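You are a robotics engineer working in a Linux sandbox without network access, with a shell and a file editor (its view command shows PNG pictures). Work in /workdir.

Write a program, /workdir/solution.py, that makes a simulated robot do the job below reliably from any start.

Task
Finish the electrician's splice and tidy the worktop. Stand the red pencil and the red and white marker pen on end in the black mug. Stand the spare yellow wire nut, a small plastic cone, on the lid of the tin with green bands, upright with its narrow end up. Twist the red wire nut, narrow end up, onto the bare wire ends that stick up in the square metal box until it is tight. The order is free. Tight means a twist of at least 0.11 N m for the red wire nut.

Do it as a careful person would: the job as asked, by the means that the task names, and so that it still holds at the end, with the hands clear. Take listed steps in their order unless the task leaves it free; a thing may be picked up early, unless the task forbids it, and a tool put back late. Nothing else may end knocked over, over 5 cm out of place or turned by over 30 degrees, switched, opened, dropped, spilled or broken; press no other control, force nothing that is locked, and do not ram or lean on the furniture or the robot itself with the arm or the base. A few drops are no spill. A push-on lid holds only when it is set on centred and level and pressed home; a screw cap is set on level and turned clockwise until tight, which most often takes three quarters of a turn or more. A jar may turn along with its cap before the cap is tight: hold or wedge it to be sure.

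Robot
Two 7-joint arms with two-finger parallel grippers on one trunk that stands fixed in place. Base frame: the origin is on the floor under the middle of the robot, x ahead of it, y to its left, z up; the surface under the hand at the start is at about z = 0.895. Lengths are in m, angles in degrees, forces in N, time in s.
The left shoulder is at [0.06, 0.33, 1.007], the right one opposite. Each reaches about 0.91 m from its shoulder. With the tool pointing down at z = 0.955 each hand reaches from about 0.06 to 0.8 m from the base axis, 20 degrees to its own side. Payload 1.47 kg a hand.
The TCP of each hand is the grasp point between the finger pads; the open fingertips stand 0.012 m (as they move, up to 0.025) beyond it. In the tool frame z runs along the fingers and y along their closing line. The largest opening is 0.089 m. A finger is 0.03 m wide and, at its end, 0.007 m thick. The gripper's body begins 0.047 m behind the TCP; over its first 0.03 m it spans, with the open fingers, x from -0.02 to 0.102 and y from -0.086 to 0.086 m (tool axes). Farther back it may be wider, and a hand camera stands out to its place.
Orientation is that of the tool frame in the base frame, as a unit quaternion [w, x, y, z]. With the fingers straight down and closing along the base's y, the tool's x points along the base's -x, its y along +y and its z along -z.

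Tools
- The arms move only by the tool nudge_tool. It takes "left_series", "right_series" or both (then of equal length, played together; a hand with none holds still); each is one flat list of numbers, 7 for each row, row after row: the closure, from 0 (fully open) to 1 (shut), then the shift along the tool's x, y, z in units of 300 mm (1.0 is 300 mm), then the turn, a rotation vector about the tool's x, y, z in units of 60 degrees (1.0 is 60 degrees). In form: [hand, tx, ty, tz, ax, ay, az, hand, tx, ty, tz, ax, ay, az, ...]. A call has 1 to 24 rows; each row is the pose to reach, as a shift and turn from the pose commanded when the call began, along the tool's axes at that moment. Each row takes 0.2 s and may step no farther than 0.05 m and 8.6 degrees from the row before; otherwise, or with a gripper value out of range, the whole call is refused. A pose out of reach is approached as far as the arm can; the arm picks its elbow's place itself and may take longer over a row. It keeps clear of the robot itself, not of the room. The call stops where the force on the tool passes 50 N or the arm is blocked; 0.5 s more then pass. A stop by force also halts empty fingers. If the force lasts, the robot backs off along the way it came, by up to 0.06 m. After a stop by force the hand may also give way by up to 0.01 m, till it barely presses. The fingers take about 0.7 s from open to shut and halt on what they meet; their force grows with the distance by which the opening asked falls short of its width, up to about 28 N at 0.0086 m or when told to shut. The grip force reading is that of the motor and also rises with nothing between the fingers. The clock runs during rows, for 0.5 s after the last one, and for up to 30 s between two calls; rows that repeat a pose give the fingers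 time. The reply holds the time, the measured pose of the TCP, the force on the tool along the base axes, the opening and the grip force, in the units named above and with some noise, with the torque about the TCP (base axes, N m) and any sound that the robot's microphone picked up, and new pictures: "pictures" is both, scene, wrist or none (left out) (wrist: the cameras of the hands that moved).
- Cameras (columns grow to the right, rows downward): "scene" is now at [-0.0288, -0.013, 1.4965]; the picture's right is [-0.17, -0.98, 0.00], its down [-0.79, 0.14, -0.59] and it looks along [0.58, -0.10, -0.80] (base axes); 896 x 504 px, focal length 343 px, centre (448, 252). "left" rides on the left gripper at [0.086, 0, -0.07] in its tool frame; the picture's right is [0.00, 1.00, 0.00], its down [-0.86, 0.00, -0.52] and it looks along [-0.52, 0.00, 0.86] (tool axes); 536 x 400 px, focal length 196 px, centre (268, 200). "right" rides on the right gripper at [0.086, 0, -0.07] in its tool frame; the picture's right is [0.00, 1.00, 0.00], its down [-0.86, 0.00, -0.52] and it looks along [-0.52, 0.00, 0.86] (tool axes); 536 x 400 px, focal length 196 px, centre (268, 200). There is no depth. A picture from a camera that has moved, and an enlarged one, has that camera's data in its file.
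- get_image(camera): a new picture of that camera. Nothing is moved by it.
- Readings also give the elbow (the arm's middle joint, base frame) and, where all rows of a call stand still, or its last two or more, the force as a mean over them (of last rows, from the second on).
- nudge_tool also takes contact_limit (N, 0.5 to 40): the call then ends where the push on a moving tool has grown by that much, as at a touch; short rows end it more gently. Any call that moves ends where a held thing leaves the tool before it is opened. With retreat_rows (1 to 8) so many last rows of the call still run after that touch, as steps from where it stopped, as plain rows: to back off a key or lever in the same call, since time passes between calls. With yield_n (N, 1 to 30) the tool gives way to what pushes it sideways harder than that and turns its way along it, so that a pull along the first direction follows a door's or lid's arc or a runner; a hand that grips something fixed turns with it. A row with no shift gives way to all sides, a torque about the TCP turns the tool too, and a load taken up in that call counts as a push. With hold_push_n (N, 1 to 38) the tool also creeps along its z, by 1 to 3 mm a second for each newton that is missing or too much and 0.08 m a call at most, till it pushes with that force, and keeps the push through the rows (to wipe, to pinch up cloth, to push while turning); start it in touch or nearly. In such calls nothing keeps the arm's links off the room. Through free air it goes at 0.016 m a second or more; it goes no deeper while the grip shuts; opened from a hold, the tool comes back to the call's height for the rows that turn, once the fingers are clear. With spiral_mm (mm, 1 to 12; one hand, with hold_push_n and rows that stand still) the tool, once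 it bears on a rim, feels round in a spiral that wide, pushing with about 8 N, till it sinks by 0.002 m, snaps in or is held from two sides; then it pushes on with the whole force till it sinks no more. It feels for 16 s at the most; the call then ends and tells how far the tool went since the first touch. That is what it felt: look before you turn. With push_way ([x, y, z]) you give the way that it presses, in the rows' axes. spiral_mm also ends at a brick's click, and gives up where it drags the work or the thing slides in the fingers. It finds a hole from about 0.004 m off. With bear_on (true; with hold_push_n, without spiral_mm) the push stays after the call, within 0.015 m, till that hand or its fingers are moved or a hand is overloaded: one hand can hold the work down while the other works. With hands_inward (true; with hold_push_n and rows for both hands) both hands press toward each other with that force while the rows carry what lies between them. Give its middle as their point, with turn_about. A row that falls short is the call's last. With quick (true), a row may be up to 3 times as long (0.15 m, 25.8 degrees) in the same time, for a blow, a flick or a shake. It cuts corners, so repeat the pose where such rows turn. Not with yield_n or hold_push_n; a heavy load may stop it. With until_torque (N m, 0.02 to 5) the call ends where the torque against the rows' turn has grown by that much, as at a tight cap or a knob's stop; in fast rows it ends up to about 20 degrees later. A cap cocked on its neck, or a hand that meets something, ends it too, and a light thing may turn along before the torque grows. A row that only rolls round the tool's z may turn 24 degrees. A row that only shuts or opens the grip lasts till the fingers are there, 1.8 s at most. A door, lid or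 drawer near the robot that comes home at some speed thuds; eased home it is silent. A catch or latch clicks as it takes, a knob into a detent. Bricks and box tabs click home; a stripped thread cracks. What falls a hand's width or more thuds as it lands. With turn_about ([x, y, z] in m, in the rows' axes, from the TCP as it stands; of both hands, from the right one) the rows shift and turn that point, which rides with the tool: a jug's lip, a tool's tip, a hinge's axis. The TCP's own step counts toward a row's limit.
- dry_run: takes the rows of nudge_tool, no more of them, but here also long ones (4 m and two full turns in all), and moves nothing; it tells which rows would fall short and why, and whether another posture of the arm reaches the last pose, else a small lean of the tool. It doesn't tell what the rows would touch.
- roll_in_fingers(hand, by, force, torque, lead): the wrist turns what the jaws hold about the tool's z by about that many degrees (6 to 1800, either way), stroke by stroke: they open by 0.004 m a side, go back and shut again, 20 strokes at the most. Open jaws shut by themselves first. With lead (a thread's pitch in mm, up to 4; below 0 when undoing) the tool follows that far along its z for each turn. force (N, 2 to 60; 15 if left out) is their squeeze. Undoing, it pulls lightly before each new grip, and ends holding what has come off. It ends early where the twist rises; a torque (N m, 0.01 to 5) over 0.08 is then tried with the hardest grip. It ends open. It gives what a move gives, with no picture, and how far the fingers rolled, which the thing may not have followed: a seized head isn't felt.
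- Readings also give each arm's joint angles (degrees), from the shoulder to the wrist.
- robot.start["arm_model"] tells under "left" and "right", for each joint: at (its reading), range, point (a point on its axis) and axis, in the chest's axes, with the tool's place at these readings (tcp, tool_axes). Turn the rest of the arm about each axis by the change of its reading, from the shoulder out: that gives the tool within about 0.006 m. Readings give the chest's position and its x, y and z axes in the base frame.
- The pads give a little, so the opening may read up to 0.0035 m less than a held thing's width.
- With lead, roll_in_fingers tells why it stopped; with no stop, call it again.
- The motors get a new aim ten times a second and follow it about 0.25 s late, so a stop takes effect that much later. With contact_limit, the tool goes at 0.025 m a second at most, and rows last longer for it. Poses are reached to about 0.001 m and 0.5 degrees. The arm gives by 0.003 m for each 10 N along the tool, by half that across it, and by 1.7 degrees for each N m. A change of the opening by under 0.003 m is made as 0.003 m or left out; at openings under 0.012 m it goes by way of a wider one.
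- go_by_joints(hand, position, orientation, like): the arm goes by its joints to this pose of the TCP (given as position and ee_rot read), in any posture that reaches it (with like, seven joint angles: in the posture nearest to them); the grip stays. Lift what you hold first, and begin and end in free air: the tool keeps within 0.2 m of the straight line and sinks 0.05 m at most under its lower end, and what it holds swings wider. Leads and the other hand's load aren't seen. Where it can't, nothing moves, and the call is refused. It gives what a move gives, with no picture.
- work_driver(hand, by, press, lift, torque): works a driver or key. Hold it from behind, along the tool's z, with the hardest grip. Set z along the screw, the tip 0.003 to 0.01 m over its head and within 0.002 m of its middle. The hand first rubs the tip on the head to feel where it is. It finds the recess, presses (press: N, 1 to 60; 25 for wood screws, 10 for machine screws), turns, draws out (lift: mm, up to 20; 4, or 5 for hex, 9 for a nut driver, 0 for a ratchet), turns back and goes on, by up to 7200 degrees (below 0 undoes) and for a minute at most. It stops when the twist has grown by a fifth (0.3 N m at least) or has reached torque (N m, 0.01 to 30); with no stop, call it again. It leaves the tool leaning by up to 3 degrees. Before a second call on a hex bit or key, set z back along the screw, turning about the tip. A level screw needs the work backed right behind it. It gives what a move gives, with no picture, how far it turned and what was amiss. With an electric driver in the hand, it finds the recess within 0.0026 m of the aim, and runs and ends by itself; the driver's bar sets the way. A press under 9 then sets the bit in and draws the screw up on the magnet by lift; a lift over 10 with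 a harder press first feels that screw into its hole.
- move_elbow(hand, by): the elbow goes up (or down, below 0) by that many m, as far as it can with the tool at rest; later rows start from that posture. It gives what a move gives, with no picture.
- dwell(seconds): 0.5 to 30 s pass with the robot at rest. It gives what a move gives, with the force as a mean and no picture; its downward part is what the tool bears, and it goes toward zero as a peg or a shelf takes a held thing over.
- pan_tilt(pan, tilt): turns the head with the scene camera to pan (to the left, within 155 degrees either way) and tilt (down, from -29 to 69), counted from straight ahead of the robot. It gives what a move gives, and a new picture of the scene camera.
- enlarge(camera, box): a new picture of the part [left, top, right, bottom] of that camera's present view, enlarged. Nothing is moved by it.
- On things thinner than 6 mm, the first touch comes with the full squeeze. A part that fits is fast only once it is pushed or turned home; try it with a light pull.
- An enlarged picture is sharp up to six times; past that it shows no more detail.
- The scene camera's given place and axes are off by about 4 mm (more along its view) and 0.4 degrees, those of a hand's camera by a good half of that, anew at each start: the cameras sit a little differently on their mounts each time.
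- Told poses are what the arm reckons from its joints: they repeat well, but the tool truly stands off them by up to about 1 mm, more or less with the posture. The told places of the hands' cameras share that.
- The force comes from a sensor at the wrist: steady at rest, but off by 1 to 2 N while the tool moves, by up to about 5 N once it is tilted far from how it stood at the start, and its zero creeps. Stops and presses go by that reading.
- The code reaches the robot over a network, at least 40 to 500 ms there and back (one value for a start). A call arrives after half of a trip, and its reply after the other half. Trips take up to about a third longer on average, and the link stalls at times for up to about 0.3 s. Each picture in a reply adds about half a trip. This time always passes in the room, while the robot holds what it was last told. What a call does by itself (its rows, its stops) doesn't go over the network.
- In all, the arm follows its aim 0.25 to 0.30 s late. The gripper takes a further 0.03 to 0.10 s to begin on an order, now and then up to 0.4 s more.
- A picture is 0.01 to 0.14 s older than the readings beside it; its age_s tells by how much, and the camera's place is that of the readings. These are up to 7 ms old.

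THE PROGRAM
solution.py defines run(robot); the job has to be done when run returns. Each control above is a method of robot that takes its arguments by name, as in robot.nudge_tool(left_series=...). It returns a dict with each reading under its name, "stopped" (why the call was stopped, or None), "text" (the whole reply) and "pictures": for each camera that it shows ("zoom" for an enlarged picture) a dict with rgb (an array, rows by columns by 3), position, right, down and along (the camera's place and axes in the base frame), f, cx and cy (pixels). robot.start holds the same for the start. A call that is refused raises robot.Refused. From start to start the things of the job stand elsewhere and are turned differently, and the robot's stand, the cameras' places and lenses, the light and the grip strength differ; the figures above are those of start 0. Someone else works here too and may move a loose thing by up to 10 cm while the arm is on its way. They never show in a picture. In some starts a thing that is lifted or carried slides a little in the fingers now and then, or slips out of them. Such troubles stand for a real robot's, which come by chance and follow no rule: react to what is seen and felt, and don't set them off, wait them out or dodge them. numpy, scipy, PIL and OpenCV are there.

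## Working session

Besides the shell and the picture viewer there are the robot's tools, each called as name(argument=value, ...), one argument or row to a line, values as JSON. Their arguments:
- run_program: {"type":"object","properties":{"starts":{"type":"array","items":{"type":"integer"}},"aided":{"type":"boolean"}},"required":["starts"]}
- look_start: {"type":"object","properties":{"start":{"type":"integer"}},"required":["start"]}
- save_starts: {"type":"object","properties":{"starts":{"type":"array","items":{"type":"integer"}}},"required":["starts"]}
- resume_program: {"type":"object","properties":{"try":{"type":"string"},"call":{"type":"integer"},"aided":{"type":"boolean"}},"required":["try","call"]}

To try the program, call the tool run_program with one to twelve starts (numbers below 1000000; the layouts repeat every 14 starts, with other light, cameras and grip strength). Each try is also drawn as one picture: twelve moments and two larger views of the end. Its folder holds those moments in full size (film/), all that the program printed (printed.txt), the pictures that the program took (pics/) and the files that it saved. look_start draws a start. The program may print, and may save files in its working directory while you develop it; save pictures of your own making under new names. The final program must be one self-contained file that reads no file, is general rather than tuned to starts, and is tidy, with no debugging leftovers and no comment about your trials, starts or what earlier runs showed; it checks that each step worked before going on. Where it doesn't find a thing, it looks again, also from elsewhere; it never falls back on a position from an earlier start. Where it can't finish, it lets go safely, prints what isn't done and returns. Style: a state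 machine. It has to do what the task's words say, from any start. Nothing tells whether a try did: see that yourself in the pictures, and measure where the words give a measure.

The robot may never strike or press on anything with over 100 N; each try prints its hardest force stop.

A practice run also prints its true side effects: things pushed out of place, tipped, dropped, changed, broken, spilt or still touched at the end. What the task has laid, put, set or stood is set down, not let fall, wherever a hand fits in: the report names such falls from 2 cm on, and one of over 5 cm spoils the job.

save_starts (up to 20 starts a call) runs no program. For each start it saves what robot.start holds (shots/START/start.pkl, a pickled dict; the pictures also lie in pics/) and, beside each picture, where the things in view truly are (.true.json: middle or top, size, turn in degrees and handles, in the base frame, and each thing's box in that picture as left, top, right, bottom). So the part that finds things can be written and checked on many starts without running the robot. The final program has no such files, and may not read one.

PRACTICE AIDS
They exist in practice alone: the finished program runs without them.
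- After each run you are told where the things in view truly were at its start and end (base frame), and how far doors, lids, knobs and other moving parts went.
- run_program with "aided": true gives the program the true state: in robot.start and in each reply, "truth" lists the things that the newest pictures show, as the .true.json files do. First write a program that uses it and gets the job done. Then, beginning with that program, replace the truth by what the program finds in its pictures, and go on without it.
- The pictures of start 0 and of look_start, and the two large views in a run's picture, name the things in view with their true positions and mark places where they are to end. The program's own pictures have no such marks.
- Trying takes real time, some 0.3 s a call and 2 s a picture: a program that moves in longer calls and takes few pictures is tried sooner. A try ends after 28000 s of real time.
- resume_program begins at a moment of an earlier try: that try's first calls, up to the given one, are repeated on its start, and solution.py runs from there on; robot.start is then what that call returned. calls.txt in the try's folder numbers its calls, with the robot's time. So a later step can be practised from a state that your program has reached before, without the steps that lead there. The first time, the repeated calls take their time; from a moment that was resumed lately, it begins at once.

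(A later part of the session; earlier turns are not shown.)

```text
truly, at the start (base frame, m): pencil middle [0.564, -0.107, 0.899], turned 91.0 degrees; mug2 top [0.639, 0.269, 0.902], turned 87.0 degrees; marker pen middle [0.52, 0.25, 0.904], turned 72.0 degrees; yellow wire nut middle [0.45, -0.338, 0.908], turned -170.0 degrees; enamel tin middle [0.553, -0.305, 0.955], turned -93.0 degrees; junction box middle [0.653, 0.098, 0.925], turned -112.0 degrees; red wire nut middle [0.52, 0.1, 0.908], turned 180.0 degrees; spare mug middle [0.64, 0.287, 0.942], turned 87.0 degrees; long driver bit middle [0.685, -0.1, 0.898], turned -92.0 degrees; brass knob middle [0.7, -0.28, 0.91], turned 180.0 degrees
truly, at the end (base frame, m): pencil middle [0.564, -0.107, 0.899], turned 91.0 degrees; mug2 top [0.639, 0.269, 0.902], turned 87.0 degrees; marker pen middle [0.52, 0.25, 0.904], turned 72.0 degrees; yellow wire nut middle [0.553, -0.305, 1.028], turned 1.0 degrees; enamel tin middle [0.553, -0.305, 0.955], turned -93.0 degrees; junction box middle [0.653, 0.097, 0.925], turned -112.0 degrees; spare mug middle [0.64, 0.287, 0.942], turned 87.0 degrees; red wire nut middle [0.653, 0.097, 0.97], turned 141.0 degrees; flat battery middle [0.76, 0.42, 0.918], turned -160.0 degrees; drawer front middle [0.8, 0.18, 0.904], turned -90.0 degrees; peninsula end upper drawer middle [0.626, 0.45, 0.764], slid to 0.0 (shut 0.0, open 0.434); long driver bit middle [0.685, -0.1, 0.898], turned -92.0 degrees
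truly, parts that move: flat battery release tab slides from 0 (shut) to 2 (open) mm: -0 at the start, -0 to -0 on the way, -0 at the end; peninsula end upper drawer slides from 0 (shut) to 434 (open) mm: 0 at the start, 0 to 0 on the way, 0 at the end; peninsula middle second door turns from 0 (shut) to 100 (open) degrees: 0 at the start, 0 to 0 on the way, 0 at the end
169.73335231781206 2.1999999999999797 0.0 None 151.0 -112.0
stroke 170.142676106542 339.8760284243541 4.5999999999999375 0.0 None -20.0 -112.0
stroke 170.07981105726816 509.95583948162226 7.099999999999995 0.01 None 170.0 -112.0
stroke 19.534693563261612 529.4905330448839 6.999999999999895 -0.09 stopped in row 4 (left hand): the torque grew by the amount asked; the commanded pose is now the measured one 157.0 -110.0
  more 0.13 152.0 -110.0
  more 0.17 148.0 -111.0
  more 0.13 143.0 -111.0
  more 0.28 140.0 -111.0
  MOVED red done 74 red nut [0.52  0.1   0.908] -> [0.653 0.097 0.97 ] 141.0 0
red done [74] t128.7 q[ 27.  37. -10.  54.   6.  90.  84.] w0.0273 F[-0.2 -0.1  0.1] 
look tin [77] t138.8 q[-37. -19.  34. 116.  13.  65. -10.] w0.0889 F[ 0.1 -0.1 -0.1] 
look yellow nut [80] t141.3 q[-35. -39.  23. 131.  19.  72. -17.] w0.0889 F[ 0.3 -0.3 -0.2] 
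grasp yellow nut Pose(position=array([ 0.4474, -0.3425,  0.9273]), yaw=240, tilt=-15) 0.2598619937144125
hover [86] t151.6 q[-11. -20.   2. 138.  17.  58. 102.] w0.0367 F[ 0.   0.1 -0.3] 
shut [92] t158.8 q[-11. -17.   2. 143.  19.  50. 100.] w0.0161 F[ 0.6 -0.1  0.1] off [ 0.3289  0.1391 -0.3421] yaw -170.0 tilt 0 age 0
lifted [94] t160.7 q[-11. -20.   2. 138.  18.  58. 102.] w0.0161 F[-0.1 -0.4 -0.2] off [ 0.215  -0.0979 -0.0879] yaw -169.0 tilt 1 age 0
stand Pose(position=array([ 0.5575, -0.3024,  1.0473]), yaw=30, tilt=-14.999999999999998) 0.001731243317364819
over tin [97] t167.9 q[  0.  19.   8.  68.  -8. 107. -23.] w0.0157 F[ 0.3 -0.5  0. ] off [ 0.1804  0.0554 -0.1971] yaw 0.0 tilt 0 age 0
stand Pose(position=array([ 0.5575, -0.3024,  1.0473]), yaw=30, tilt=-14.999999999999998) 0.001731243317364819
over tin [99] t169.9 q[  0.  19.   8.  68.  -8. 107. -23.] w0.0157 F[ 0.5 -0.4 -0.1] off [ 0.2252  0.0644 -0.219 ] yaw 0.0 tilt 0 age 0
touch True [ 0.5534 -0.3051  1.0148]
on tin [102] t174.0 q[ -0.  16.   8.  81.  -8.  96. -23.] w0.0157 F[ 0.1 -0.7  0.5] off [-0.3487 -0.2525 -0.1454] yaw 0.0 tilt 0 age 0
  MOVED yellow done 105 yellow nut [ 0.45  -0.338  0.908] -> [ 0.553 -0.305  1.028] 1.0 0
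yellow done [105] t177.0 q[  0.  18.   8.  70.  -8. 105. -24.] w0.0353 F[-0.2 -0.7 -0.1] 
look mug [107] t184.4 q[-28.   3.  34.  98.  -2.  65.   1.] w0.0273 F[-0.2 -0.3  0.2] 
look marker [110] t186.9 q[-28. -24.  31. 120.  15.  66. -12.] w0.0273 F[ 0.2 -0.2  0.4] 
[(30, 1.2, 4.2)]
grasp marker Pose(position=array([0.5045, 0.2022, 0.9233]), yaw=72.0, tilt=30) 1.195471070554859
TROUBLE no clear way for the left hand

start 11: the program ran to its end; ended at 196 s after 122 calls; force stops 0; side effects: marker is still touched; picture: runs/009_start11/film.png
truly, at the start (base frame, m): pencil middle [0.372, 0.111, 0.899], turned -72.0 degrees; mug2 top [0.554, 0.521, 0.902], turned -150.0 degrees; marker pen middle [0.488, 0.346, 0.904], turned 134.0 degrees; yellow wire nut middle [0.632, -0.165, 0.908], turned 114.0 degrees; enamel tin middle [0.634, -0.333, 0.955], turned -15.0 degrees; junction box middle [0.55, 0.141, 0.925], turned -169.0 degrees; red wire nut middle [0.47, 0.15, 0.908], turned 180.0 degrees; long driver bit middle [0.635, -0.05, 0.898], turned -92.0 degrees; spare mug middle [0.539, 0.512, 0.942], turned -150.0 degrees; brass knob middle [0.65, -0.23, 0.91], turned 180.0 degrees
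truly, at the end (base frame, m): pencil middle [0.372, 0.111, 0.899], turned -72.0 degrees; mug2 top [0.554, 0.521, 0.902], turned -150.0 degrees; marker pen middle [0.518, 0.481, 1.092], turned -143.0 degrees; yellow wire nut middle [0.633, -0.333, 1.028], turned 99.0 degrees; enamel tin middle [0.634, -0.333, 0.955], turned -15.0 degrees; junction box middle [0.551, 0.141, 0.925], turned -167.0 degrees; spare mug middle [0.539, 0.512, 0.942], turned -150.0 degrees; flat battery middle [0.71, 0.47, 0.918], turned -160.0 degrees; bit block middle [0.709, 0.62, 0.913], turned 180.0 degrees; red wire nut middle [0.551, 0.141, 0.97], turned 92.0 degrees; peninsula end upper drawer middle [0.576, 0.5, 0.764], slid to 0.0 (shut 0.0, open 0.434); drawer front middle [0.75, 0.23, 0.904], turned -90.0 degrees; outlet tester middle [0.87, 0.45, 0.92], turned -170.0 degrees
truly, parts that move: flat battery release tab slides from 0 (shut) to 2 (open) mm: -0 at the start, -0 to -0 on the way, -0 at the end; peninsula end upper drawer slides from 0 (shut) to 434 (open) mm: 0 at the start, 0 to 0 on the way, 0 at the end; driver battery release tab slides from 0 (shut) to 2 (open) mm: -0 at the start, -0 to -0 on the way, -0 at the end; drill battery release tab slides from 0 (shut) to 2 (open) mm: -0 at the start, -0 to -0 on the way, -0 at the end; impact driver direction slider slides from 0 (shut) to 8 (open) mm: 0 at the start, 0 to 0 on the way, 0 at the end; cordless drill direction slider slides from 0 (shut) to 8 (open) mm: 0 at the start, 0 to 0 on the way, 0 at the end; cordless drill trigger slides from 0 (shut) to 8 (open) mm: -0 at the start, -0 to -0 on the way, -0 at the end; impact driver trigger slides from 0 (shut) to 8 (open) mm: -0 at the start, -0 to -0 on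 the way, -0 at the end
 0.908] -> [0.551 0.141 0.97 ] 92.0 0
red done [72] t125.0 q[19.  9.  2. 94. -1. 76. 85.] w0.0271 F[-0.2 -0.3 -0.2] 
look tin [75] t135.0 q[  2.   1.  -2. 100.   0.  64.  -0.] w0.0888 F[ 0.3  0.5 -0.3] 
look yellow nut [78] t137.7 q[10.  5.  6. 95. -1. 65.  0.] w0.0888 F[-0.1  0.2  0. ] 
grasp yellow nut Pose(position=array([ 0.632 , -0.165 ,  0.9243]), yaw=15, tilt=0) 0.008275110721502478
hover [82] t142.2 q[11. 25.  6. 84. -3. 71.  3.] w0.0373 F[ 0.2  0.4 -0.2] 
shut [88] t149.2 q[11. 26.  6. 89. -3. 65.  3.] w0.0155 F[ 0.   0.1 -0.1] off [-0.9427 -0.0387 -0.5943] yaw 114.0 tilt 0 age 0
lifted [90] t151.1 q[11. 25.  6. 84. -2. 72.  3.] w0.0155 F[-0.1  0.4  0. ] off [-0.6359 -0.3994 -0.7893] yaw 114.0 tilt 1 age 0
stand Pose(position=array([ 0.634 , -0.333 ,  1.0443]), yaw=0, tilt=0.0) 0.0009440411107156416
over tin [92] t154.2 q[-0. 22. -0. 66.  0. 92. -0.] w0.0155 F[-0.3  0.2 -0.2] off [-0.6606  0.2    -0.7955] yaw 99.0 tilt 0 age 0
stand Pose(position=array([ 0.634 , -0.333 ,  1.0443]), yaw=0, tilt=0.0) 0.0009440411107156416
over tin [94] t156.2 q[-0. 22. -0. 66.  0. 92. -0.] w0.0155 F[ 0.1  0.4 -0.1] off [-0.6602  0.3    -0.8955] yaw 99.0 tilt 0 age 0
touch True [ 0.6339 -0.3328  1.014 ]
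on tin [97] t160.4 q[-0. 20. -0. 79.  0. 82. -0.] w0.0155 F[0.3 0.3 0.5] off [-1.0068  0.2    -0.9866] yaw 99.0 tilt 0 age 0
  MOVED yellow done 100 yellow nut [ 0.632 -0.165  0.908] -> [ 0.633 -0.333  1.028] 99.0 0
yellow done [100] t163.3 q[-0. 22. -0. 68.  0. 91. -0.] w0.0343 F[ 0.4  0.1 -0.1] 
look mug [102] t170.2 q[-40.  -8.  18. 109.   3.  64.  -2.] w0.0271 F[-0.1 -0.4 -0.6] 
look marker [105] t173.1 q[-31. -30.  22. 126.  14.  68. -11.] w0.0271 F[ 0.  -0.3 -0.4] 
[(-10, 0.2, 4.0), (10, 0.7, 4.3), (10, 0.7, 4.3), (20, 0.7, 3.7), (-20, 0.8, 4.0), (-10, 0.8, 4.6), (20, 0.9, 3.9), (30, 1.0, 4.0), (-20, 1.3, 4.5), (30, 1.4, 4.4)]
grasp marker Pose(position=array([0.4527, 0.3826, 0.9227]), yaw=-45.99999999999999, tilt=20) 0.7254161818546866
hover [109] t178.7 q[-18. -21.   2. 141.  24.  52. -76.] w0.0403 F[-0.2 -0.2 -0.1] 
touch True [0.7226 0.3223 1.0894]
shut [114] t185.0 q[-17. -17.   2. 146.  26.  45. -78.] w0.0205 F[-0.1 -0.1  2.5] off [-0.5741  0.5469  1.9912] yaw 134.0 tilt 0 age 0
lifted [116] t186.9 q[-18. -21.   2. 142.  23.  52. -75.] w0.0205 F[-0.2 -0.3 -0.8] off [-0.3039 -0.1845  2.667 ] yaw 134.0 tilt 0 age 0
into Pose(position=array([0.5508, 0.5394, 1.0203]), yaw=100, tilt=-70.0) 3.133524932436911
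TROUBLE the left hand fell 84 mm and 73 degrees short

start 12: the program ran to its end; ended at 184 s after 119 calls; force stops 0; side effects: marker is still touched; picture: runs/009_start12/film.png
truly, at the start (base frame, m): pencil middle [0.476, 0.187, 0.899], turned 86.0 degrees; mug2 top [0.587, 0.27, 0.902], turned 86.0 degrees; marker pen middle [0.554, 0.467, 0.904], turned -41.0 degrees; yellow wire nut middle [0.522, -0.215, 0.908], turned 76.0 degrees; enamel tin middle [0.559, -0.359, 0.955], turned -69.0 degrees; junction box middle [0.621, 0.151, 0.925], turned -164.0 degrees; red wire nut middle [0.52, 0.15, 0.908], turned 180.0 degrees; spare mug middle [0.588, 0.288, 0.942], turned 86.0 degrees
truly, at the end (base frame, m): pencil middle [0.476, 0.187, 0.899], turned 86.0 degrees; mug2 top [0.587, 0.27, 0.902], turned 86.0 degrees; marker pen middle [0.568, 0.402, 1.094], turned 11.0 degrees; yellow wire nut middle [0.558, -0.36, 1.028], turned 76.0 degrees; enamel tin middle [0.559, -0.359, 0.955], turned -69.0 degrees; junction box middle [0.622, 0.151, 0.925], turned -164.0 degrees; spare mug middle [0.588, 0.288, 0.942], turned 86.0 degrees; red wire nut middle [0.622, 0.151, 0.97], turned -86.0 degrees; flat battery release tab middle [0.747, 0.496, 0.918], slid to -0.0 (shut 0.0, open 0.002); flat battery middle [0.76, 0.47, 0.918], turned -160.0 degrees; bit block middle [0.759, 0.62, 0.913], turned 180.0 degrees; drawer front middle [0.8, 0.23, 0.904], turned -90.0 degrees; peninsula end upper drawer middle [0.626, 0.5, 0.764], slid to 0.0 (shut 0.0, open 0.434); outlet tester middle [0.92, 0.45, 0.92], turned -170.0 degrees
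truly, parts that move: flat battery release tab slides from 0 (shut) to 2 (open) mm: -0 at the start, -0 to -0 on the way, -0 at the end; peninsula end upper drawer slides from 0 (shut) to 434 (open) mm: 0 at the start, 0 to 0 on the way, 0 at the end; driver battery release tab slides from 0 (shut) to 2 (open) mm: -0 at the start, -0 to -0 on the way, -0 at the end; drill battery release tab slides from 0 (shut) to 2 (open) mm: -0 at the start, -0 to -0 on the way, -0 at the end; peninsula end second drawer slides from 0 (shut) to 434 (open) mm: 0 at the start, 0 to 0 on the way, 0 at the end
 [0.52  0.15  0.908] -> [0.622 0.151 0.97 ] -86.0 0
red done [70] t117.7 q[ 31.  24. -18.  76.   7.  82.  83.] w0.0264 F[-0.1 -0.7  0.1] 
look tin [73] t127.5 q[ -3. -14.  -0. 115.  -0.  64.   0.] w0.0888 F[-0.1 -0.5  0.5] 
look yellow nut [76] t130.0 q[  5. -19.   7. 119.   3.  64.  -3.] w0.0888 F[ 0.1 -0.2  0.2] 
grasp yellow nut Pose(position=array([ 0.527 , -0.2137,  0.9273]), yaw=15, tilt=-15) 0.19549316148040896
hover [80] t134.7 q[ 6. 15.  9. 96. -2. 85.  1.] w0.0368 F[-0.1 -0.2  0. ] 
shut [86] t141.4 q[  6.  16.   9. 101.  -2.  78.   1.] w0.016 F[ 0.  -0.1  0.2] off [0.0519 0.0617 0.5606] yaw 76.0 tilt 0 age 0
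lifted [88] t143.1 q[ 6. 14.  9. 96. -2. 84.  1.] w0.016 F[0.2 0.1 0.2] off [0.1608 0.1606 0.518 ] yaw 77.0 tilt 0 age 0
stand Pose(position=array([ 0.5642, -0.359 ,  1.0473]), yaw=0, tilt=-14.999999999999998) 6.931599863480249e-05
over tin [90] t145.9 q[ -4.  22.   2.  62.  -1. 110.  -3.] w0.0157 F[ 0.1 -0.2  0.1] off [0.1807 0.3027 0.8278] yaw 77.0 tilt 0 age 0
stand Pose(position=array([ 0.5642, -0.359 ,  1.0473]), yaw=0, tilt=-14.999999999999998) 6.931599863480249e-05
over tin [92] t147.7 q[ -4.  22.   2.  62.  -2. 110.  -3.] w0.0157 F[0. 0. 0.] off [0.1549 0.1076 0.7312] yaw 77.0 tilt 0 age 0
touch True [ 0.5587 -0.3593  1.0151]
on tin [95] t151.5 q[-4. 20.  2. 76. -2. 99. -2.] w0.0157 F[-0.1 -0.2  0.7] off [0.2916 0.696  0.002 ] yaw 77.0 tilt 1 age 0
  MOVED yellow done 98 yellow nut [ 0.522 -0.215  0.908] -> [ 0.558 -0.36   1.028] 76.0 0
yellow done [98] t154.4 q[ -4.  22.   2.  64.  -1. 109.  -3.] w0.0352 F[ 0.2 -0.2  0.1] 
look mug [100] t161.2 q[-35. -10.  38. 109.   8.  64.  -6.] w0.0264 F[-0.2  0.  -0.3] 
look marker [103] t163.8 q[-43. -13.  24. 112.   6.  64.  -5.] w0.0264 F[-0.2 -0.1 -0.3] 
[(20, 0.7, 3.6), (-20, 0.7, 3.8), (-10, 0.7, 4.5), (10, 1.1, 5.7), (30, 2.2, 5.3), (-20, 4.2, 7.4), (20, 4.6, 7.6)]
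grasp marker Pose(position=array([0.5156, 0.5004, 0.9227]), yaw=-41.0, tilt=20) 0.6537328892140062
hover [107] t169.4 q[-37.  -2.   9. 122.  23.  54. -82.] w0.0397 F[-0.1  0.1 -0.1] 
touch True [-0.0238  0.2401 -1.0106]
shut [111] t174.5 q[-36.   2.   9. 126.  25.  48. -84.] w0.0168 F[ 0.2 -0.6  2.5] off [ 0.0292  0.458  -0.1691] yaw -41.0 tilt 0 age 0
lifted [113] t176.2 q[-36.  -2.   9. 122.  23.  55. -82.] w0.0168 F[ 0.1  0.  -0.3] off [0.139  0.7603 0.2962] yaw -41.0 tilt 0 age 0
into Pose(position=array([0.5934, 0.2876, 1.0203]), yaw=70, tilt=-70.0) 3.134982277834026
TROUBLE the left hand fell 121 mm and 75 degrees short
```

```bash
cd /workdir; for d in $(ls -d runs/* | tail -12); do echo "== $d"; grep -E "MOVED (hover|look|over|survey|shut|lift|at|on|in|mug)|TROUBLE|sound|Error" $d/printed.txt | grep -v "look.* marker \[.*0.9[67] *\] ->" | cut -c1-150; done
```

```text
== runs/009_start1
TROUBLE no grasp
== runs/009_start10
TROUBLE no clear way for the left hand
== runs/009_start11
TROUBLE the left hand fell 84 mm and 73 degrees short
== runs/009_start12
TROUBLE the left hand fell 121 mm and 75 degrees short
== runs/009_start2
TROUBLE lost
== runs/009_start3
  MOVED shut 24 pencil [0.58  0.026 0.899] -> [0.53  0.032 0.899] -33.0 0
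  MOVED hover 136 marker [0.589 0.298 0.97 ] -> [0.589 0.302 0.97 ] -103.0 89
  MOVED hover 137 marker [0.589 0.298 0.97 ] -> [0.589 0.302 0.97 ] -103.0 89
  MOVED shut 140 marker [0.589 0.298 0.97 ] -> [0.589 0.302 0.97 ] -103.0 89
  MOVED lifted 142 marker [0.589 0.298 0.97 ] -> [0.589 0.302 0.97 ] -103.0 89
  MOVED over mug 145 marker [0.589 0.298 0.97 ] -> [0.589 0.302 0.97 ] -103.0 89
  MOVED mug 146 marker [0.589 0.298 0.97 ] -> [0.589 0.302 0.97 ] -103.0 89
  MOVED over mug 147 marker [0.589 0.298 0.97 ] -> [0.589 0.302 0.97 ] -103.0 89
  MOVED mug 148 marker [0.589 0.298 0.97 ] -> [0.589 0.302 0.97 ] -103.0 89
== runs/009_start4
== runs/009_start5
== runs/009_start6
TROUBLE the left hand fell 154 mm and 78 degrees short
== runs/009_start7
TROUBLE the left hand fell 110 mm and 58 degrees short
== runs/009_start8
TROUBLE the left hand fell 36 mm and 99 degrees short
== runs/009_start9
TROUBLE no grasp
```

```bash
cd /workdir; ls -la runs/009_start*/rec.pkl; du -sh runs; df -h /workdir | tail -1; wc -l dev/*.py; for s in 1 2 3 5 6 7 8 9 10 11 12; do echo "s$s: $(grep -E '^(stroke|  more)' runs/009_start$s/printed.txt | tail -5 | awk '/^stroke/{printf "total %.0f dz %.1f yaw %s box %s | ", $3,$4,$(NF-1),$NF} /more/{printf "%s/%s/%s ", $2,$3,$4}')"; done
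```

```text
-rw-r--r-- 1 agent agent 13606238 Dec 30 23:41 runs/009_start1/rec.pkl
-rw-r--r-- 1 agent agent 11262187 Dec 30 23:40 runs/009_start10/rec.pkl
-rw-r--r-- 1 agent agent 10860727 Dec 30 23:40 runs/009_start11/rec.pkl
-rw-r--r-- 1 agent agent 11124958 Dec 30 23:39 runs/009_start12/rec.pkl
-rw-r--r-- 1 agent agent 16315481 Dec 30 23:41 runs/009_start2/rec.pkl
-rw-r--r-- 1 agent agent 19122981 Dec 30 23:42 runs/009_start3/rec.pkl
-rw-r--r-- 1 agent agent 12672583 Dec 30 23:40 runs/009_start6/rec.pkl
-rw-r--r-- 1 agent agent 11725982 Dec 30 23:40 runs/009_start7/rec.pkl
-rw-r--r-- 1 agent agent 12316888 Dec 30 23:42 runs/009_start8/rec.pkl
-rw-r--r-- 1 agent agent 14338003 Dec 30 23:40 runs/009_start9/rec.pkl
778M	runs
/dev/vda        252G  2.2G   79G   3% /
  120 dev/aided1.py
   40 dev/base0.py
   46 dev/kin0.py
   16 dev/mont.py
  246 dev/p1_geometry.py
   75 dev/p2_camera.py
  288 dev/p3_motion.py
   31 dev/rec.py
   20 dev/t_reach.py
  882 total
s1: total 536 dz 5.3 yaw 51.0 box -179.0 | 0.17/47.0/-179.0 0.21/42.0/-180.0 0.25/39.0/178.0 0.21/39.0/178.0 
s2: total 529 dz 5.6 yaw -180.0 box -85.0 | 0.09/176.0/-87.0 0.14/171.0/-87.0 0.2/166.0/-87.0 0.21/162.0/-88.0 
s3: total 531 dz 5.9 yaw -126.0 box -179.0 | 0.17/-131.0/180.0 0.13/-137.0/180.0 0.26/-138.0/178.0 0.25/-138.0/178.0 
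s5: total 534 dz 6.2 yaw -158.0 box 177.0 | 0.13/-163.0/174.0 0.12/-167.0/174.0 0.26/-171.0/174.0 0.27/-171.0/174.0 
s6: total 528 dz 6.3 yaw 134.0 box -175.0 | 0.13/129.0/-176.0 0.24/126.0/-176.0 0.27/124.0/-178.0 0.22/124.0/-178.0 
s7: total 529 dz 6.0 yaw 159.0 box -83.0 | 0.05/157.0/-83.0 0.08/153.0/-83.0 0.11/148.0/-84.0 0.22/146.0/-84.0 
s8: total 530 dz 6.0 yaw 126.0 box 92.0 | 0.15/122.0/92.0 0.19/117.0/92.0 0.2/113.0/92.0 0.25/112.0/91.0 
s9: total 530 dz 6.1 yaw 158.0 box -111.0 | 0.18/153.0/-111.0 0.22/148.0/-112.0 0.29/146.0/-114.0 0.16/146.0/-114.0 
s10: total 529 dz 7.0 yaw 157.0 box -110.0 | 0.13/152.0/-110.0 0.17/148.0/-111.0 0.13/143.0/-111.0 0.28/140.0/-111.0 
s11: total 532 dz 5.1 yaw 97.0 box -165.0 | 0.2/92.0/-167.0 0.22/91.0/-167.0 0.16/91.0/-167.0 0.12/91.0/-167.0 
s12: total 530 dz 6.1 yaw -80.0 box -162.0 | 0.17/-85.0/-163.0 0.23/-86.0/-164.0 0.19/-86.0/-164.0 0.12/-86.0/-164.0 
```

```bash
cd /workdir; ls -la . dev runs; wc -l dev/*.py; cat dev/p1_geometry.py
```

```text
.:
total 68
drwxr-xr-x  8 agent agent  4096 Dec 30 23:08 .
drwxr-xr-x 22 root  root   4096 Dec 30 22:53 ..
drwxr-xr-x  2 agent agent  4096 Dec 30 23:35 dev
drwxr-xr-x  2 agent agent  4096 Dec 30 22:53 pics
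drwxr-xr-x 21 agent agent  4096 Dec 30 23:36 runs
drwxr-xr-x 22 agent agent  4096 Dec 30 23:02 shots
-rw-r--r--  1 agent agent 36245 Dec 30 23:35 solution.py
drwxr-xr-x  3 agent agent  4096 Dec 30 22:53 start0
drwxr-xr-x  2 agent agent  4096 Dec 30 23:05 v

dev:
total 68
drwxr-xr-x 2 agent agent  4096 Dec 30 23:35 .
drwxr-xr-x 8 agent agent  4096 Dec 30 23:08 ..
-rw-r--r-- 1 agent agent  6877 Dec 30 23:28 aided1.py
-rw-r--r-- 1 agent agent  2121 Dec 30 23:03 base0.py
-rw-r--r-- 1 agent agent  2670 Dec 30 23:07 kin0.py
-rw-r--r-- 1 agent agent   799 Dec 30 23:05 mont.py
-rw-r--r-- 1 agent agent 10450 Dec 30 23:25 p1_geometry.py
-rw-r--r-- 1 agent agent  3347 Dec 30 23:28 p2_camera.py
-rw-r--r-- 1 agent agent 13905 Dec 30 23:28 p3_motion.py
-rw-r--r-- 1 agent agent  1666 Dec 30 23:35 rec.py
-rw-r--r-- 1 agent agent   830 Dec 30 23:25 t_reach.py

runs:
total 84
drwxr-xr-x 21 agent agent 4096 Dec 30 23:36 .
drwxr-xr-x  8 agent agent 4096 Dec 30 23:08 ..
drwxr-xr-x  4 agent agent 4096 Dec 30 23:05 002_start0
drwxr-xr-x  4 agent agent 4096 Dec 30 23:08 003_start0
drwxr-xr-x  4 agent agent 4096 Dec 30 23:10 004_start0
drwxr-xr-x  4 agent agent 4096 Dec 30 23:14 005_start0
drwxr-xr-x  4 agent agent 4096 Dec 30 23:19 006_start0
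drwxr-xr-x  4 agent agent 4096 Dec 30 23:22 007_start0
drwxr-xr-x  4 agent agent 4096 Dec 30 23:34 008_start0
drwxr-xr-x  4 agent agent 4096 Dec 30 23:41 009_start1
drwxr-xr-x  4 agent agent 4096 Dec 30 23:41 009_start10
drwxr-xr-x  4 agent agent 4096 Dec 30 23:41 009_start11
drwxr-xr-x  4 agent agent 4096 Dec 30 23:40 009_start12
drwxr-xr-x  4 agent agent 4096 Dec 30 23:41 009_start2
drwxr-xr-x  4 agent agent 4096 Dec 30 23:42 009_start3
drwxr-xr-x  4 agent agent 4096 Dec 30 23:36 009_start4
drwxr-xr-x  4 agent agent 4096 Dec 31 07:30 009_start5
drwxr-xr-x  4 agent agent 4096 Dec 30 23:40 009_start6
drwxr-xr-x  4 agent agent 4096 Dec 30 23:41 009_start7
drwxr-xr-x  4 agent agent 4096 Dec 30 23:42 009_start8
drwxr-xr-x  4 agent agent 4096 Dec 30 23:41 009_start9
  120 dev/aided1.py
   40 dev/base0.py
   46 dev/kin0.py
   16 dev/mont.py
  246 dev/p1_geometry.py
   75 dev/p2_camera.py
  288 dev/p3_motion.py
   31 dev/rec.py
   20 dev/t_reach.py
  882 total
import itertools
from dataclasses import dataclass, field, replace

import cv2
import numpy as np
from scipy.optimize import least_squares, minimize
from scipy.spatial.transform import Rotation

# Sizes in metres, angles in degrees.
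TABLE = 0.895
NUT_HEIGHT, NUT_BASE, NUT_TOP = 0.026, 0.0074, 0.0042
MUG_HEIGHT, MUG_RADIUS, MUG_BORE, MUG_FLOOR = 0.095, 0.039, 0.034, 0.007
TIN_HEIGHT, TIN_RADIUS = 0.120, 0.054
BOX_HEIGHT, BOX_HALF = 0.040, 0.050
WIRE_HEIGHT, WIRE_BARE, WIRE_RADIUS = 0.073, 0.012, 0.002
PENS = {"marker": (0.135, 0.009), "pencil": (0.172, 0.0038)}  # length, radius
NUTS = ("red nut", "yellow nut")
FULL_OPENING = 0.089
FINGER_HALF = 0.015
HANDS = ("left", "right")
UP = np.array([0.0, 0.0, 1.0])


# ----------------------------------------------------------------- geometry

def unit(v):
    return v / np.linalg.norm(v, axis=-1, keepdims=True)


def wrap(angle):
    return (angle + 180.0) % 360.0 - 180.0


def heading(angle):
    """Level unit vectors for angles counted from the base's x axis."""
    a = np.radians(angle)
    return np.stack([np.cos(a), np.sin(a), np.zeros_like(a)], -1)


def bearing(v):
    return np.degrees(np.arctan2(v[..., 1], v[..., 0]))


def level(v):
    return np.asarray(v) * [1.0, 1.0, 0.0]


def at_height(point, z):
    return np.array([point[0], point[1], z])


def turn(axis, radians):
    return Rotation.from_rotvec(np.multiply.outer(radians, axis)).as_matrix()


def grid(*axes):
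    return np.array(list(itertools.product(*axes)), float)


def segment_distance(points, a, b):
    along = np.clip((points - a) @ (b - a) / ((b - a) @ (b - a)), 0, 1)
    return np.linalg.norm(points - a - along[..., None] * (b - a), axis=-1)


@dataclass
class Pose:
    """A tool pose with a level closing line.

    yaw is the bearing of the camera's side of the hand; tilt swings the fingers
    from straight down toward that side.
    """
    position: np.ndarray
    yaw: float
    tilt: float = 0.0

    @property
    def axes(self):
        side, t = heading(self.yaw), np.radians(self.tilt)
        x, z = side * np.cos(t) + UP * np.sin(t), side * np.sin(t) - UP * np.cos(t)
        return np.stack([x, np.cross(z, x), z], 1)

    def shifted(self, shift):
        return replace(self, position=self.position + shift)

    def to_base(self, points):
        return self.position + np.asarray(points) @ self.axes.T

    def to_tool(self, points):
        return (np.asarray(points) - self.position) @ self.axes


@dataclass
class Thing:
    """A thing in the base frame: its middle, and its long axis or, for the mug and box, its turn."""
    name: str
    centre: np.ndarray
    axis: np.ndarray = field(default_factory=UP.copy)
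    yaw: float = 0.0
    score: float = 0.0

    @property
    def length(self):
        return PENS[self.name][0] if self.name in PENS else NUT_HEIGHT

    @property
    def radius(self):
        return PENS[self.name][1] if self.name in PENS else NUT_BASE

    @property
    def ends(self):
        return self.centre + np.outer([-0.5, 0.5], self.axis) * self.length

    @property
    def upright(self):
        return self.axis[2] > 0.9

    def distance(self, points):
        """How far points are from the thing's surface; below zero inside."""
        d = points - self.centre
        radial, z = np.hypot(d[..., 0], d[..., 1]), points[..., 2] - TABLE

        def solid(aside, above):
            return np.minimum(np.maximum(aside, above), 0) + np.hypot(np.maximum(aside, 0), np.maximum(above, 0))

        if self.name == "tin":
            return solid(radial - TIN_RADIUS, z - TIN_HEIGHT)
        if self.name == "mug":
            u, v = d @ heading(self.yaw), d @ heading(self.yaw + 90)
            handle = solid(np.maximum(abs(u - 0.057) - 0.021, abs(v) - 0.009), z - MUG_HEIGHT + 0.005)
            return np.minimum(solid(abs(radial - (MUG_RADIUS + MUG_BORE) / 2) - (MUG_RADIUS - MUG_BORE) / 2, z - MUG_HEIGHT), handle)
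        if self.name == "box":
            square = np.maximum(abs(d @ heading(self.yaw)), abs(d @ heading(self.yaw + 90)))
            walls = solid(abs(square - BOX_HALF + 0.001) - 0.001, z - BOX_HEIGHT)
            return np.minimum(walls, solid(radial - 0.005, z - WIRE_HEIGHT))
        return segment_distance(points, *self.ends) - self.radius


def finger_reach(opening):
    """How far the fingertips stand beyond the TCP."""
    return float(np.interp(opening, [0, 0.018, 0.027, 0.044, 0.062, FULL_OPENING],
                           [0.0244, 0.0252, 0.0251, 0.0237, 0.0206, 0.012]))


def hand_points(opening):
    """Points on the hand in the tool frame: those of the finger ends, and those of the rest."""
    tip, half, xs = finger_reach(opening), opening / 2, [-FINGER_HALF, 0, FINGER_HALF]

    def both(y):
        return [-y, y]

    fingers = np.vstack([grid(xs, both(half) + both(half + 0.007), [tip, tip - 0.009]),
                         grid(xs, both(half + 0.013), [tip - 0.018, tip - 0.03])])
    rest = [grid(xs, both(half + 0.02), [tip - 0.038, tip - 0.05]),
            grid(xs, both(0.04 + 0.4 * opening), [-0.036]),
            grid([-0.02, 0.02], both(0.058 + 0.32 * opening), [-0.047, -0.062, -0.077]),
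            grid([-0.022, 0, 0.022], np.linspace(-0.05, 0.05, 7), [-0.047]),
            grid([0.07, 0.086, 0.102], [-0.017, 0, 0.017], [-0.049, -0.07, -0.095]),
            grid([0.05, 0.07], [0], [-0.08, -0.11, -0.14])]
    for z, x in ((-0.065, 0.028), (-0.085, 0.033), (-0.11, 0.038), (-0.14, 0.04)):
        rest += [grid(both(x), np.linspace(-0.045, 0.045, 5), [z]), grid([0], both(0.055), [z])]
    for z in (-0.17, -0.2, -0.23, -0.26):
        rest.append(heading(np.arange(0, 360, 45.0)) * 0.047 + UP * z)
    return fingers, np.vstack(rest)


class Kinematics:
    """Forward and closed-form inverse kinematics of one arm, from the robot's own model."""

    def __init__(self, model, chest):
        self.at, self.limits = np.array(model["at"]), np.array(model["range"])
        self.points, self.axes = np.array(model["point"]) + chest, unit(np.array(model["axis"]))
        self.tcp, self.tool = np.array(model["tcp"]) + chest, np.array(model["tool_axes"]).T
        tcp, tool, points, axes = self.forward(np.zeros(7))
        self.shoulder, self.tool_zero, self.sense = points[1], np.round(tool), np.round(axes.sum(1))
        self.upper, self.fore, self.hand = np.diff([points[1], points[3], points[4], tcp], axis=0) * [1, 0, 1]

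    def forward(self, joints):
        """TCP, tool axes, and a point and the axis of each joint."""
        turns = Rotation.from_rotvec(self.axes * np.radians(joints - self.at)[:, None]).as_matrix()
        rot, shift, points, axes = np.eye(3), np.zeros(3), [], []
        for point, axis, step in zip(self.points, self.axes, turns):
            points.append(rot @ point + shift)
            axes.append(rot @ axis)
            shift, rot = shift + rot @ (point - step @ point), rot @ step
        return rot @ self.tcp + shift, rot @ self.tool, np.array(points), np.array(axes)

    def links(self, joints):
        """Points along the middle of the upper arm, forearm and wrist."""
        p = self.forward(np.asarray(joints, float))[2]
        return np.vstack([np.linspace(p[1], p[2], 6), np.linspace(p[3], p[4], 8), np.linspace(p[4], p[6], 3)])

    def solutions(self, pose):
        """All postures for a pose, over a sweep of the last joint."""
        y_axis = [0, 1.0, 0]
        q7 = np.radians(np.arange(-168.0, 169.0, 3.0))
        wrist = pose.axes @ self.tool_zero.T @ turn(UP, -q7)
        span = pose.position - wrist @ self.hand - self.shoulder
        upper, fore = np.linalg.norm(self.upper), np.linalg.norm(self.fore)
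        bend = ((span ** 2).sum(1) - upper ** 2 - fore ** 2) / (2 * upper * fore)
        q4 = (np.arccos(np.clip(bend, -1, 1)) + np.arctan2(self.upper[0], self.upper[2])
              - np.arctan2(self.fore[0], self.fore[2]))
        elbow = turn(y_axis, q4)
        own_span, own_fore, span = unit(self.upper + elbow @ self.fore), elbow[:, :, 2], unit(span)
        a, b = (wrist[:, :, 0] * span).sum(1), (wrist[:, :, 2] * span).sum(1)
        cone = (own_span * own_fore).sum(1) / np.hypot(a, b)
        keep = (abs(bend) < 0.9999) & (abs(cone) < 1)
        q7, wrist, span, q4, elbow, own_span, own_fore, a, b, cone = (
            v[keep] for v in (q7, wrist, span, q4, elbow, own_span, own_fore, a, b, cone))

        def frame(u, v):
            normal = unit(np.cross(u, v))
            return np.stack([u, normal, np.cross(u, normal)], 2)

        found = []
        for side in (1, -1):
            t = np.arctan2(a, b) + side * np.arccos(cone)
            forearm = wrist[:, :, 0] * np.sin(t)[:, None] + wrist[:, :, 2] * np.cos(t)[:, None]
            arm = frame(span, forearm) @ frame(own_span, own_fore).transpose(0, 2, 1)
            rest = (arm @ elbow).transpose(0, 2, 1) @ wrist
            q5, q6 = np.arctan2(-rest[:, 0, 1], rest[:, 1, 1]), np.arctan2(-rest[:, 2, 0], rest[:, 2, 2])
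            for flip in (1, -1):
                q1 = np.arctan2(flip * arm[:, 1, 2], flip * arm[:, 0, 2])
                q2 = flip * np.arccos(np.clip(arm[:, 2, 2], -1, 1))
                q3 = np.arctan2(flip * arm[:, 2, 1], -flip * arm[:, 2, 0])
                found.append(np.stack([q1, q2, q3, q4, q5, q6, q7], 1))
        joints = np.degrees(np.vstack(found)) * self.sense
        return joints[((joints > self.limits[:, 0] + 4) & (joints < self.limits[:, 1] - 4)).all(1)]

    def posture(self, pose):
        """The easiest elbow-up posture for a pose and its strain; None and infinity if out of reach."""
        q = self.solutions(pose)
        q = q[(abs(q[:, 2]) < 60) & (abs(q[:, 4]) < 125) & (q[:, 5] > 12) & (q[:, 3] > 33) & (q[:, 3] < 150)]
        if not len(q):
            return None, np.inf
        strain = ((q[:, 2] / 45) ** 2 + (q[:, 4] / 100) ** 4 + (q[:, 6] / 160) ** 6
                  + np.maximum(0, (58 - q[:, 3]) / 15) ** 2 + np.maximum(0, (35 - q[:, 5]) / 20) ** 2
                  + np.maximum(0, (q[:, 5] - 140) / 25) ** 2)
        return q[np.argmin(strain)], float(strain.min())

    def twist(self, pose):
        """The hand's turn from the middle of its range, where the camera faces away from the shoulder."""
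        return wrap(pose.yaw - bearing(pose.position - self.shoulder))

    def pose_at(self, position, twist, tilt=0.0):
        position = np.asarray(position, float)
        return Pose(position, bearing(position - self.shoulder) + twist, tilt)
```

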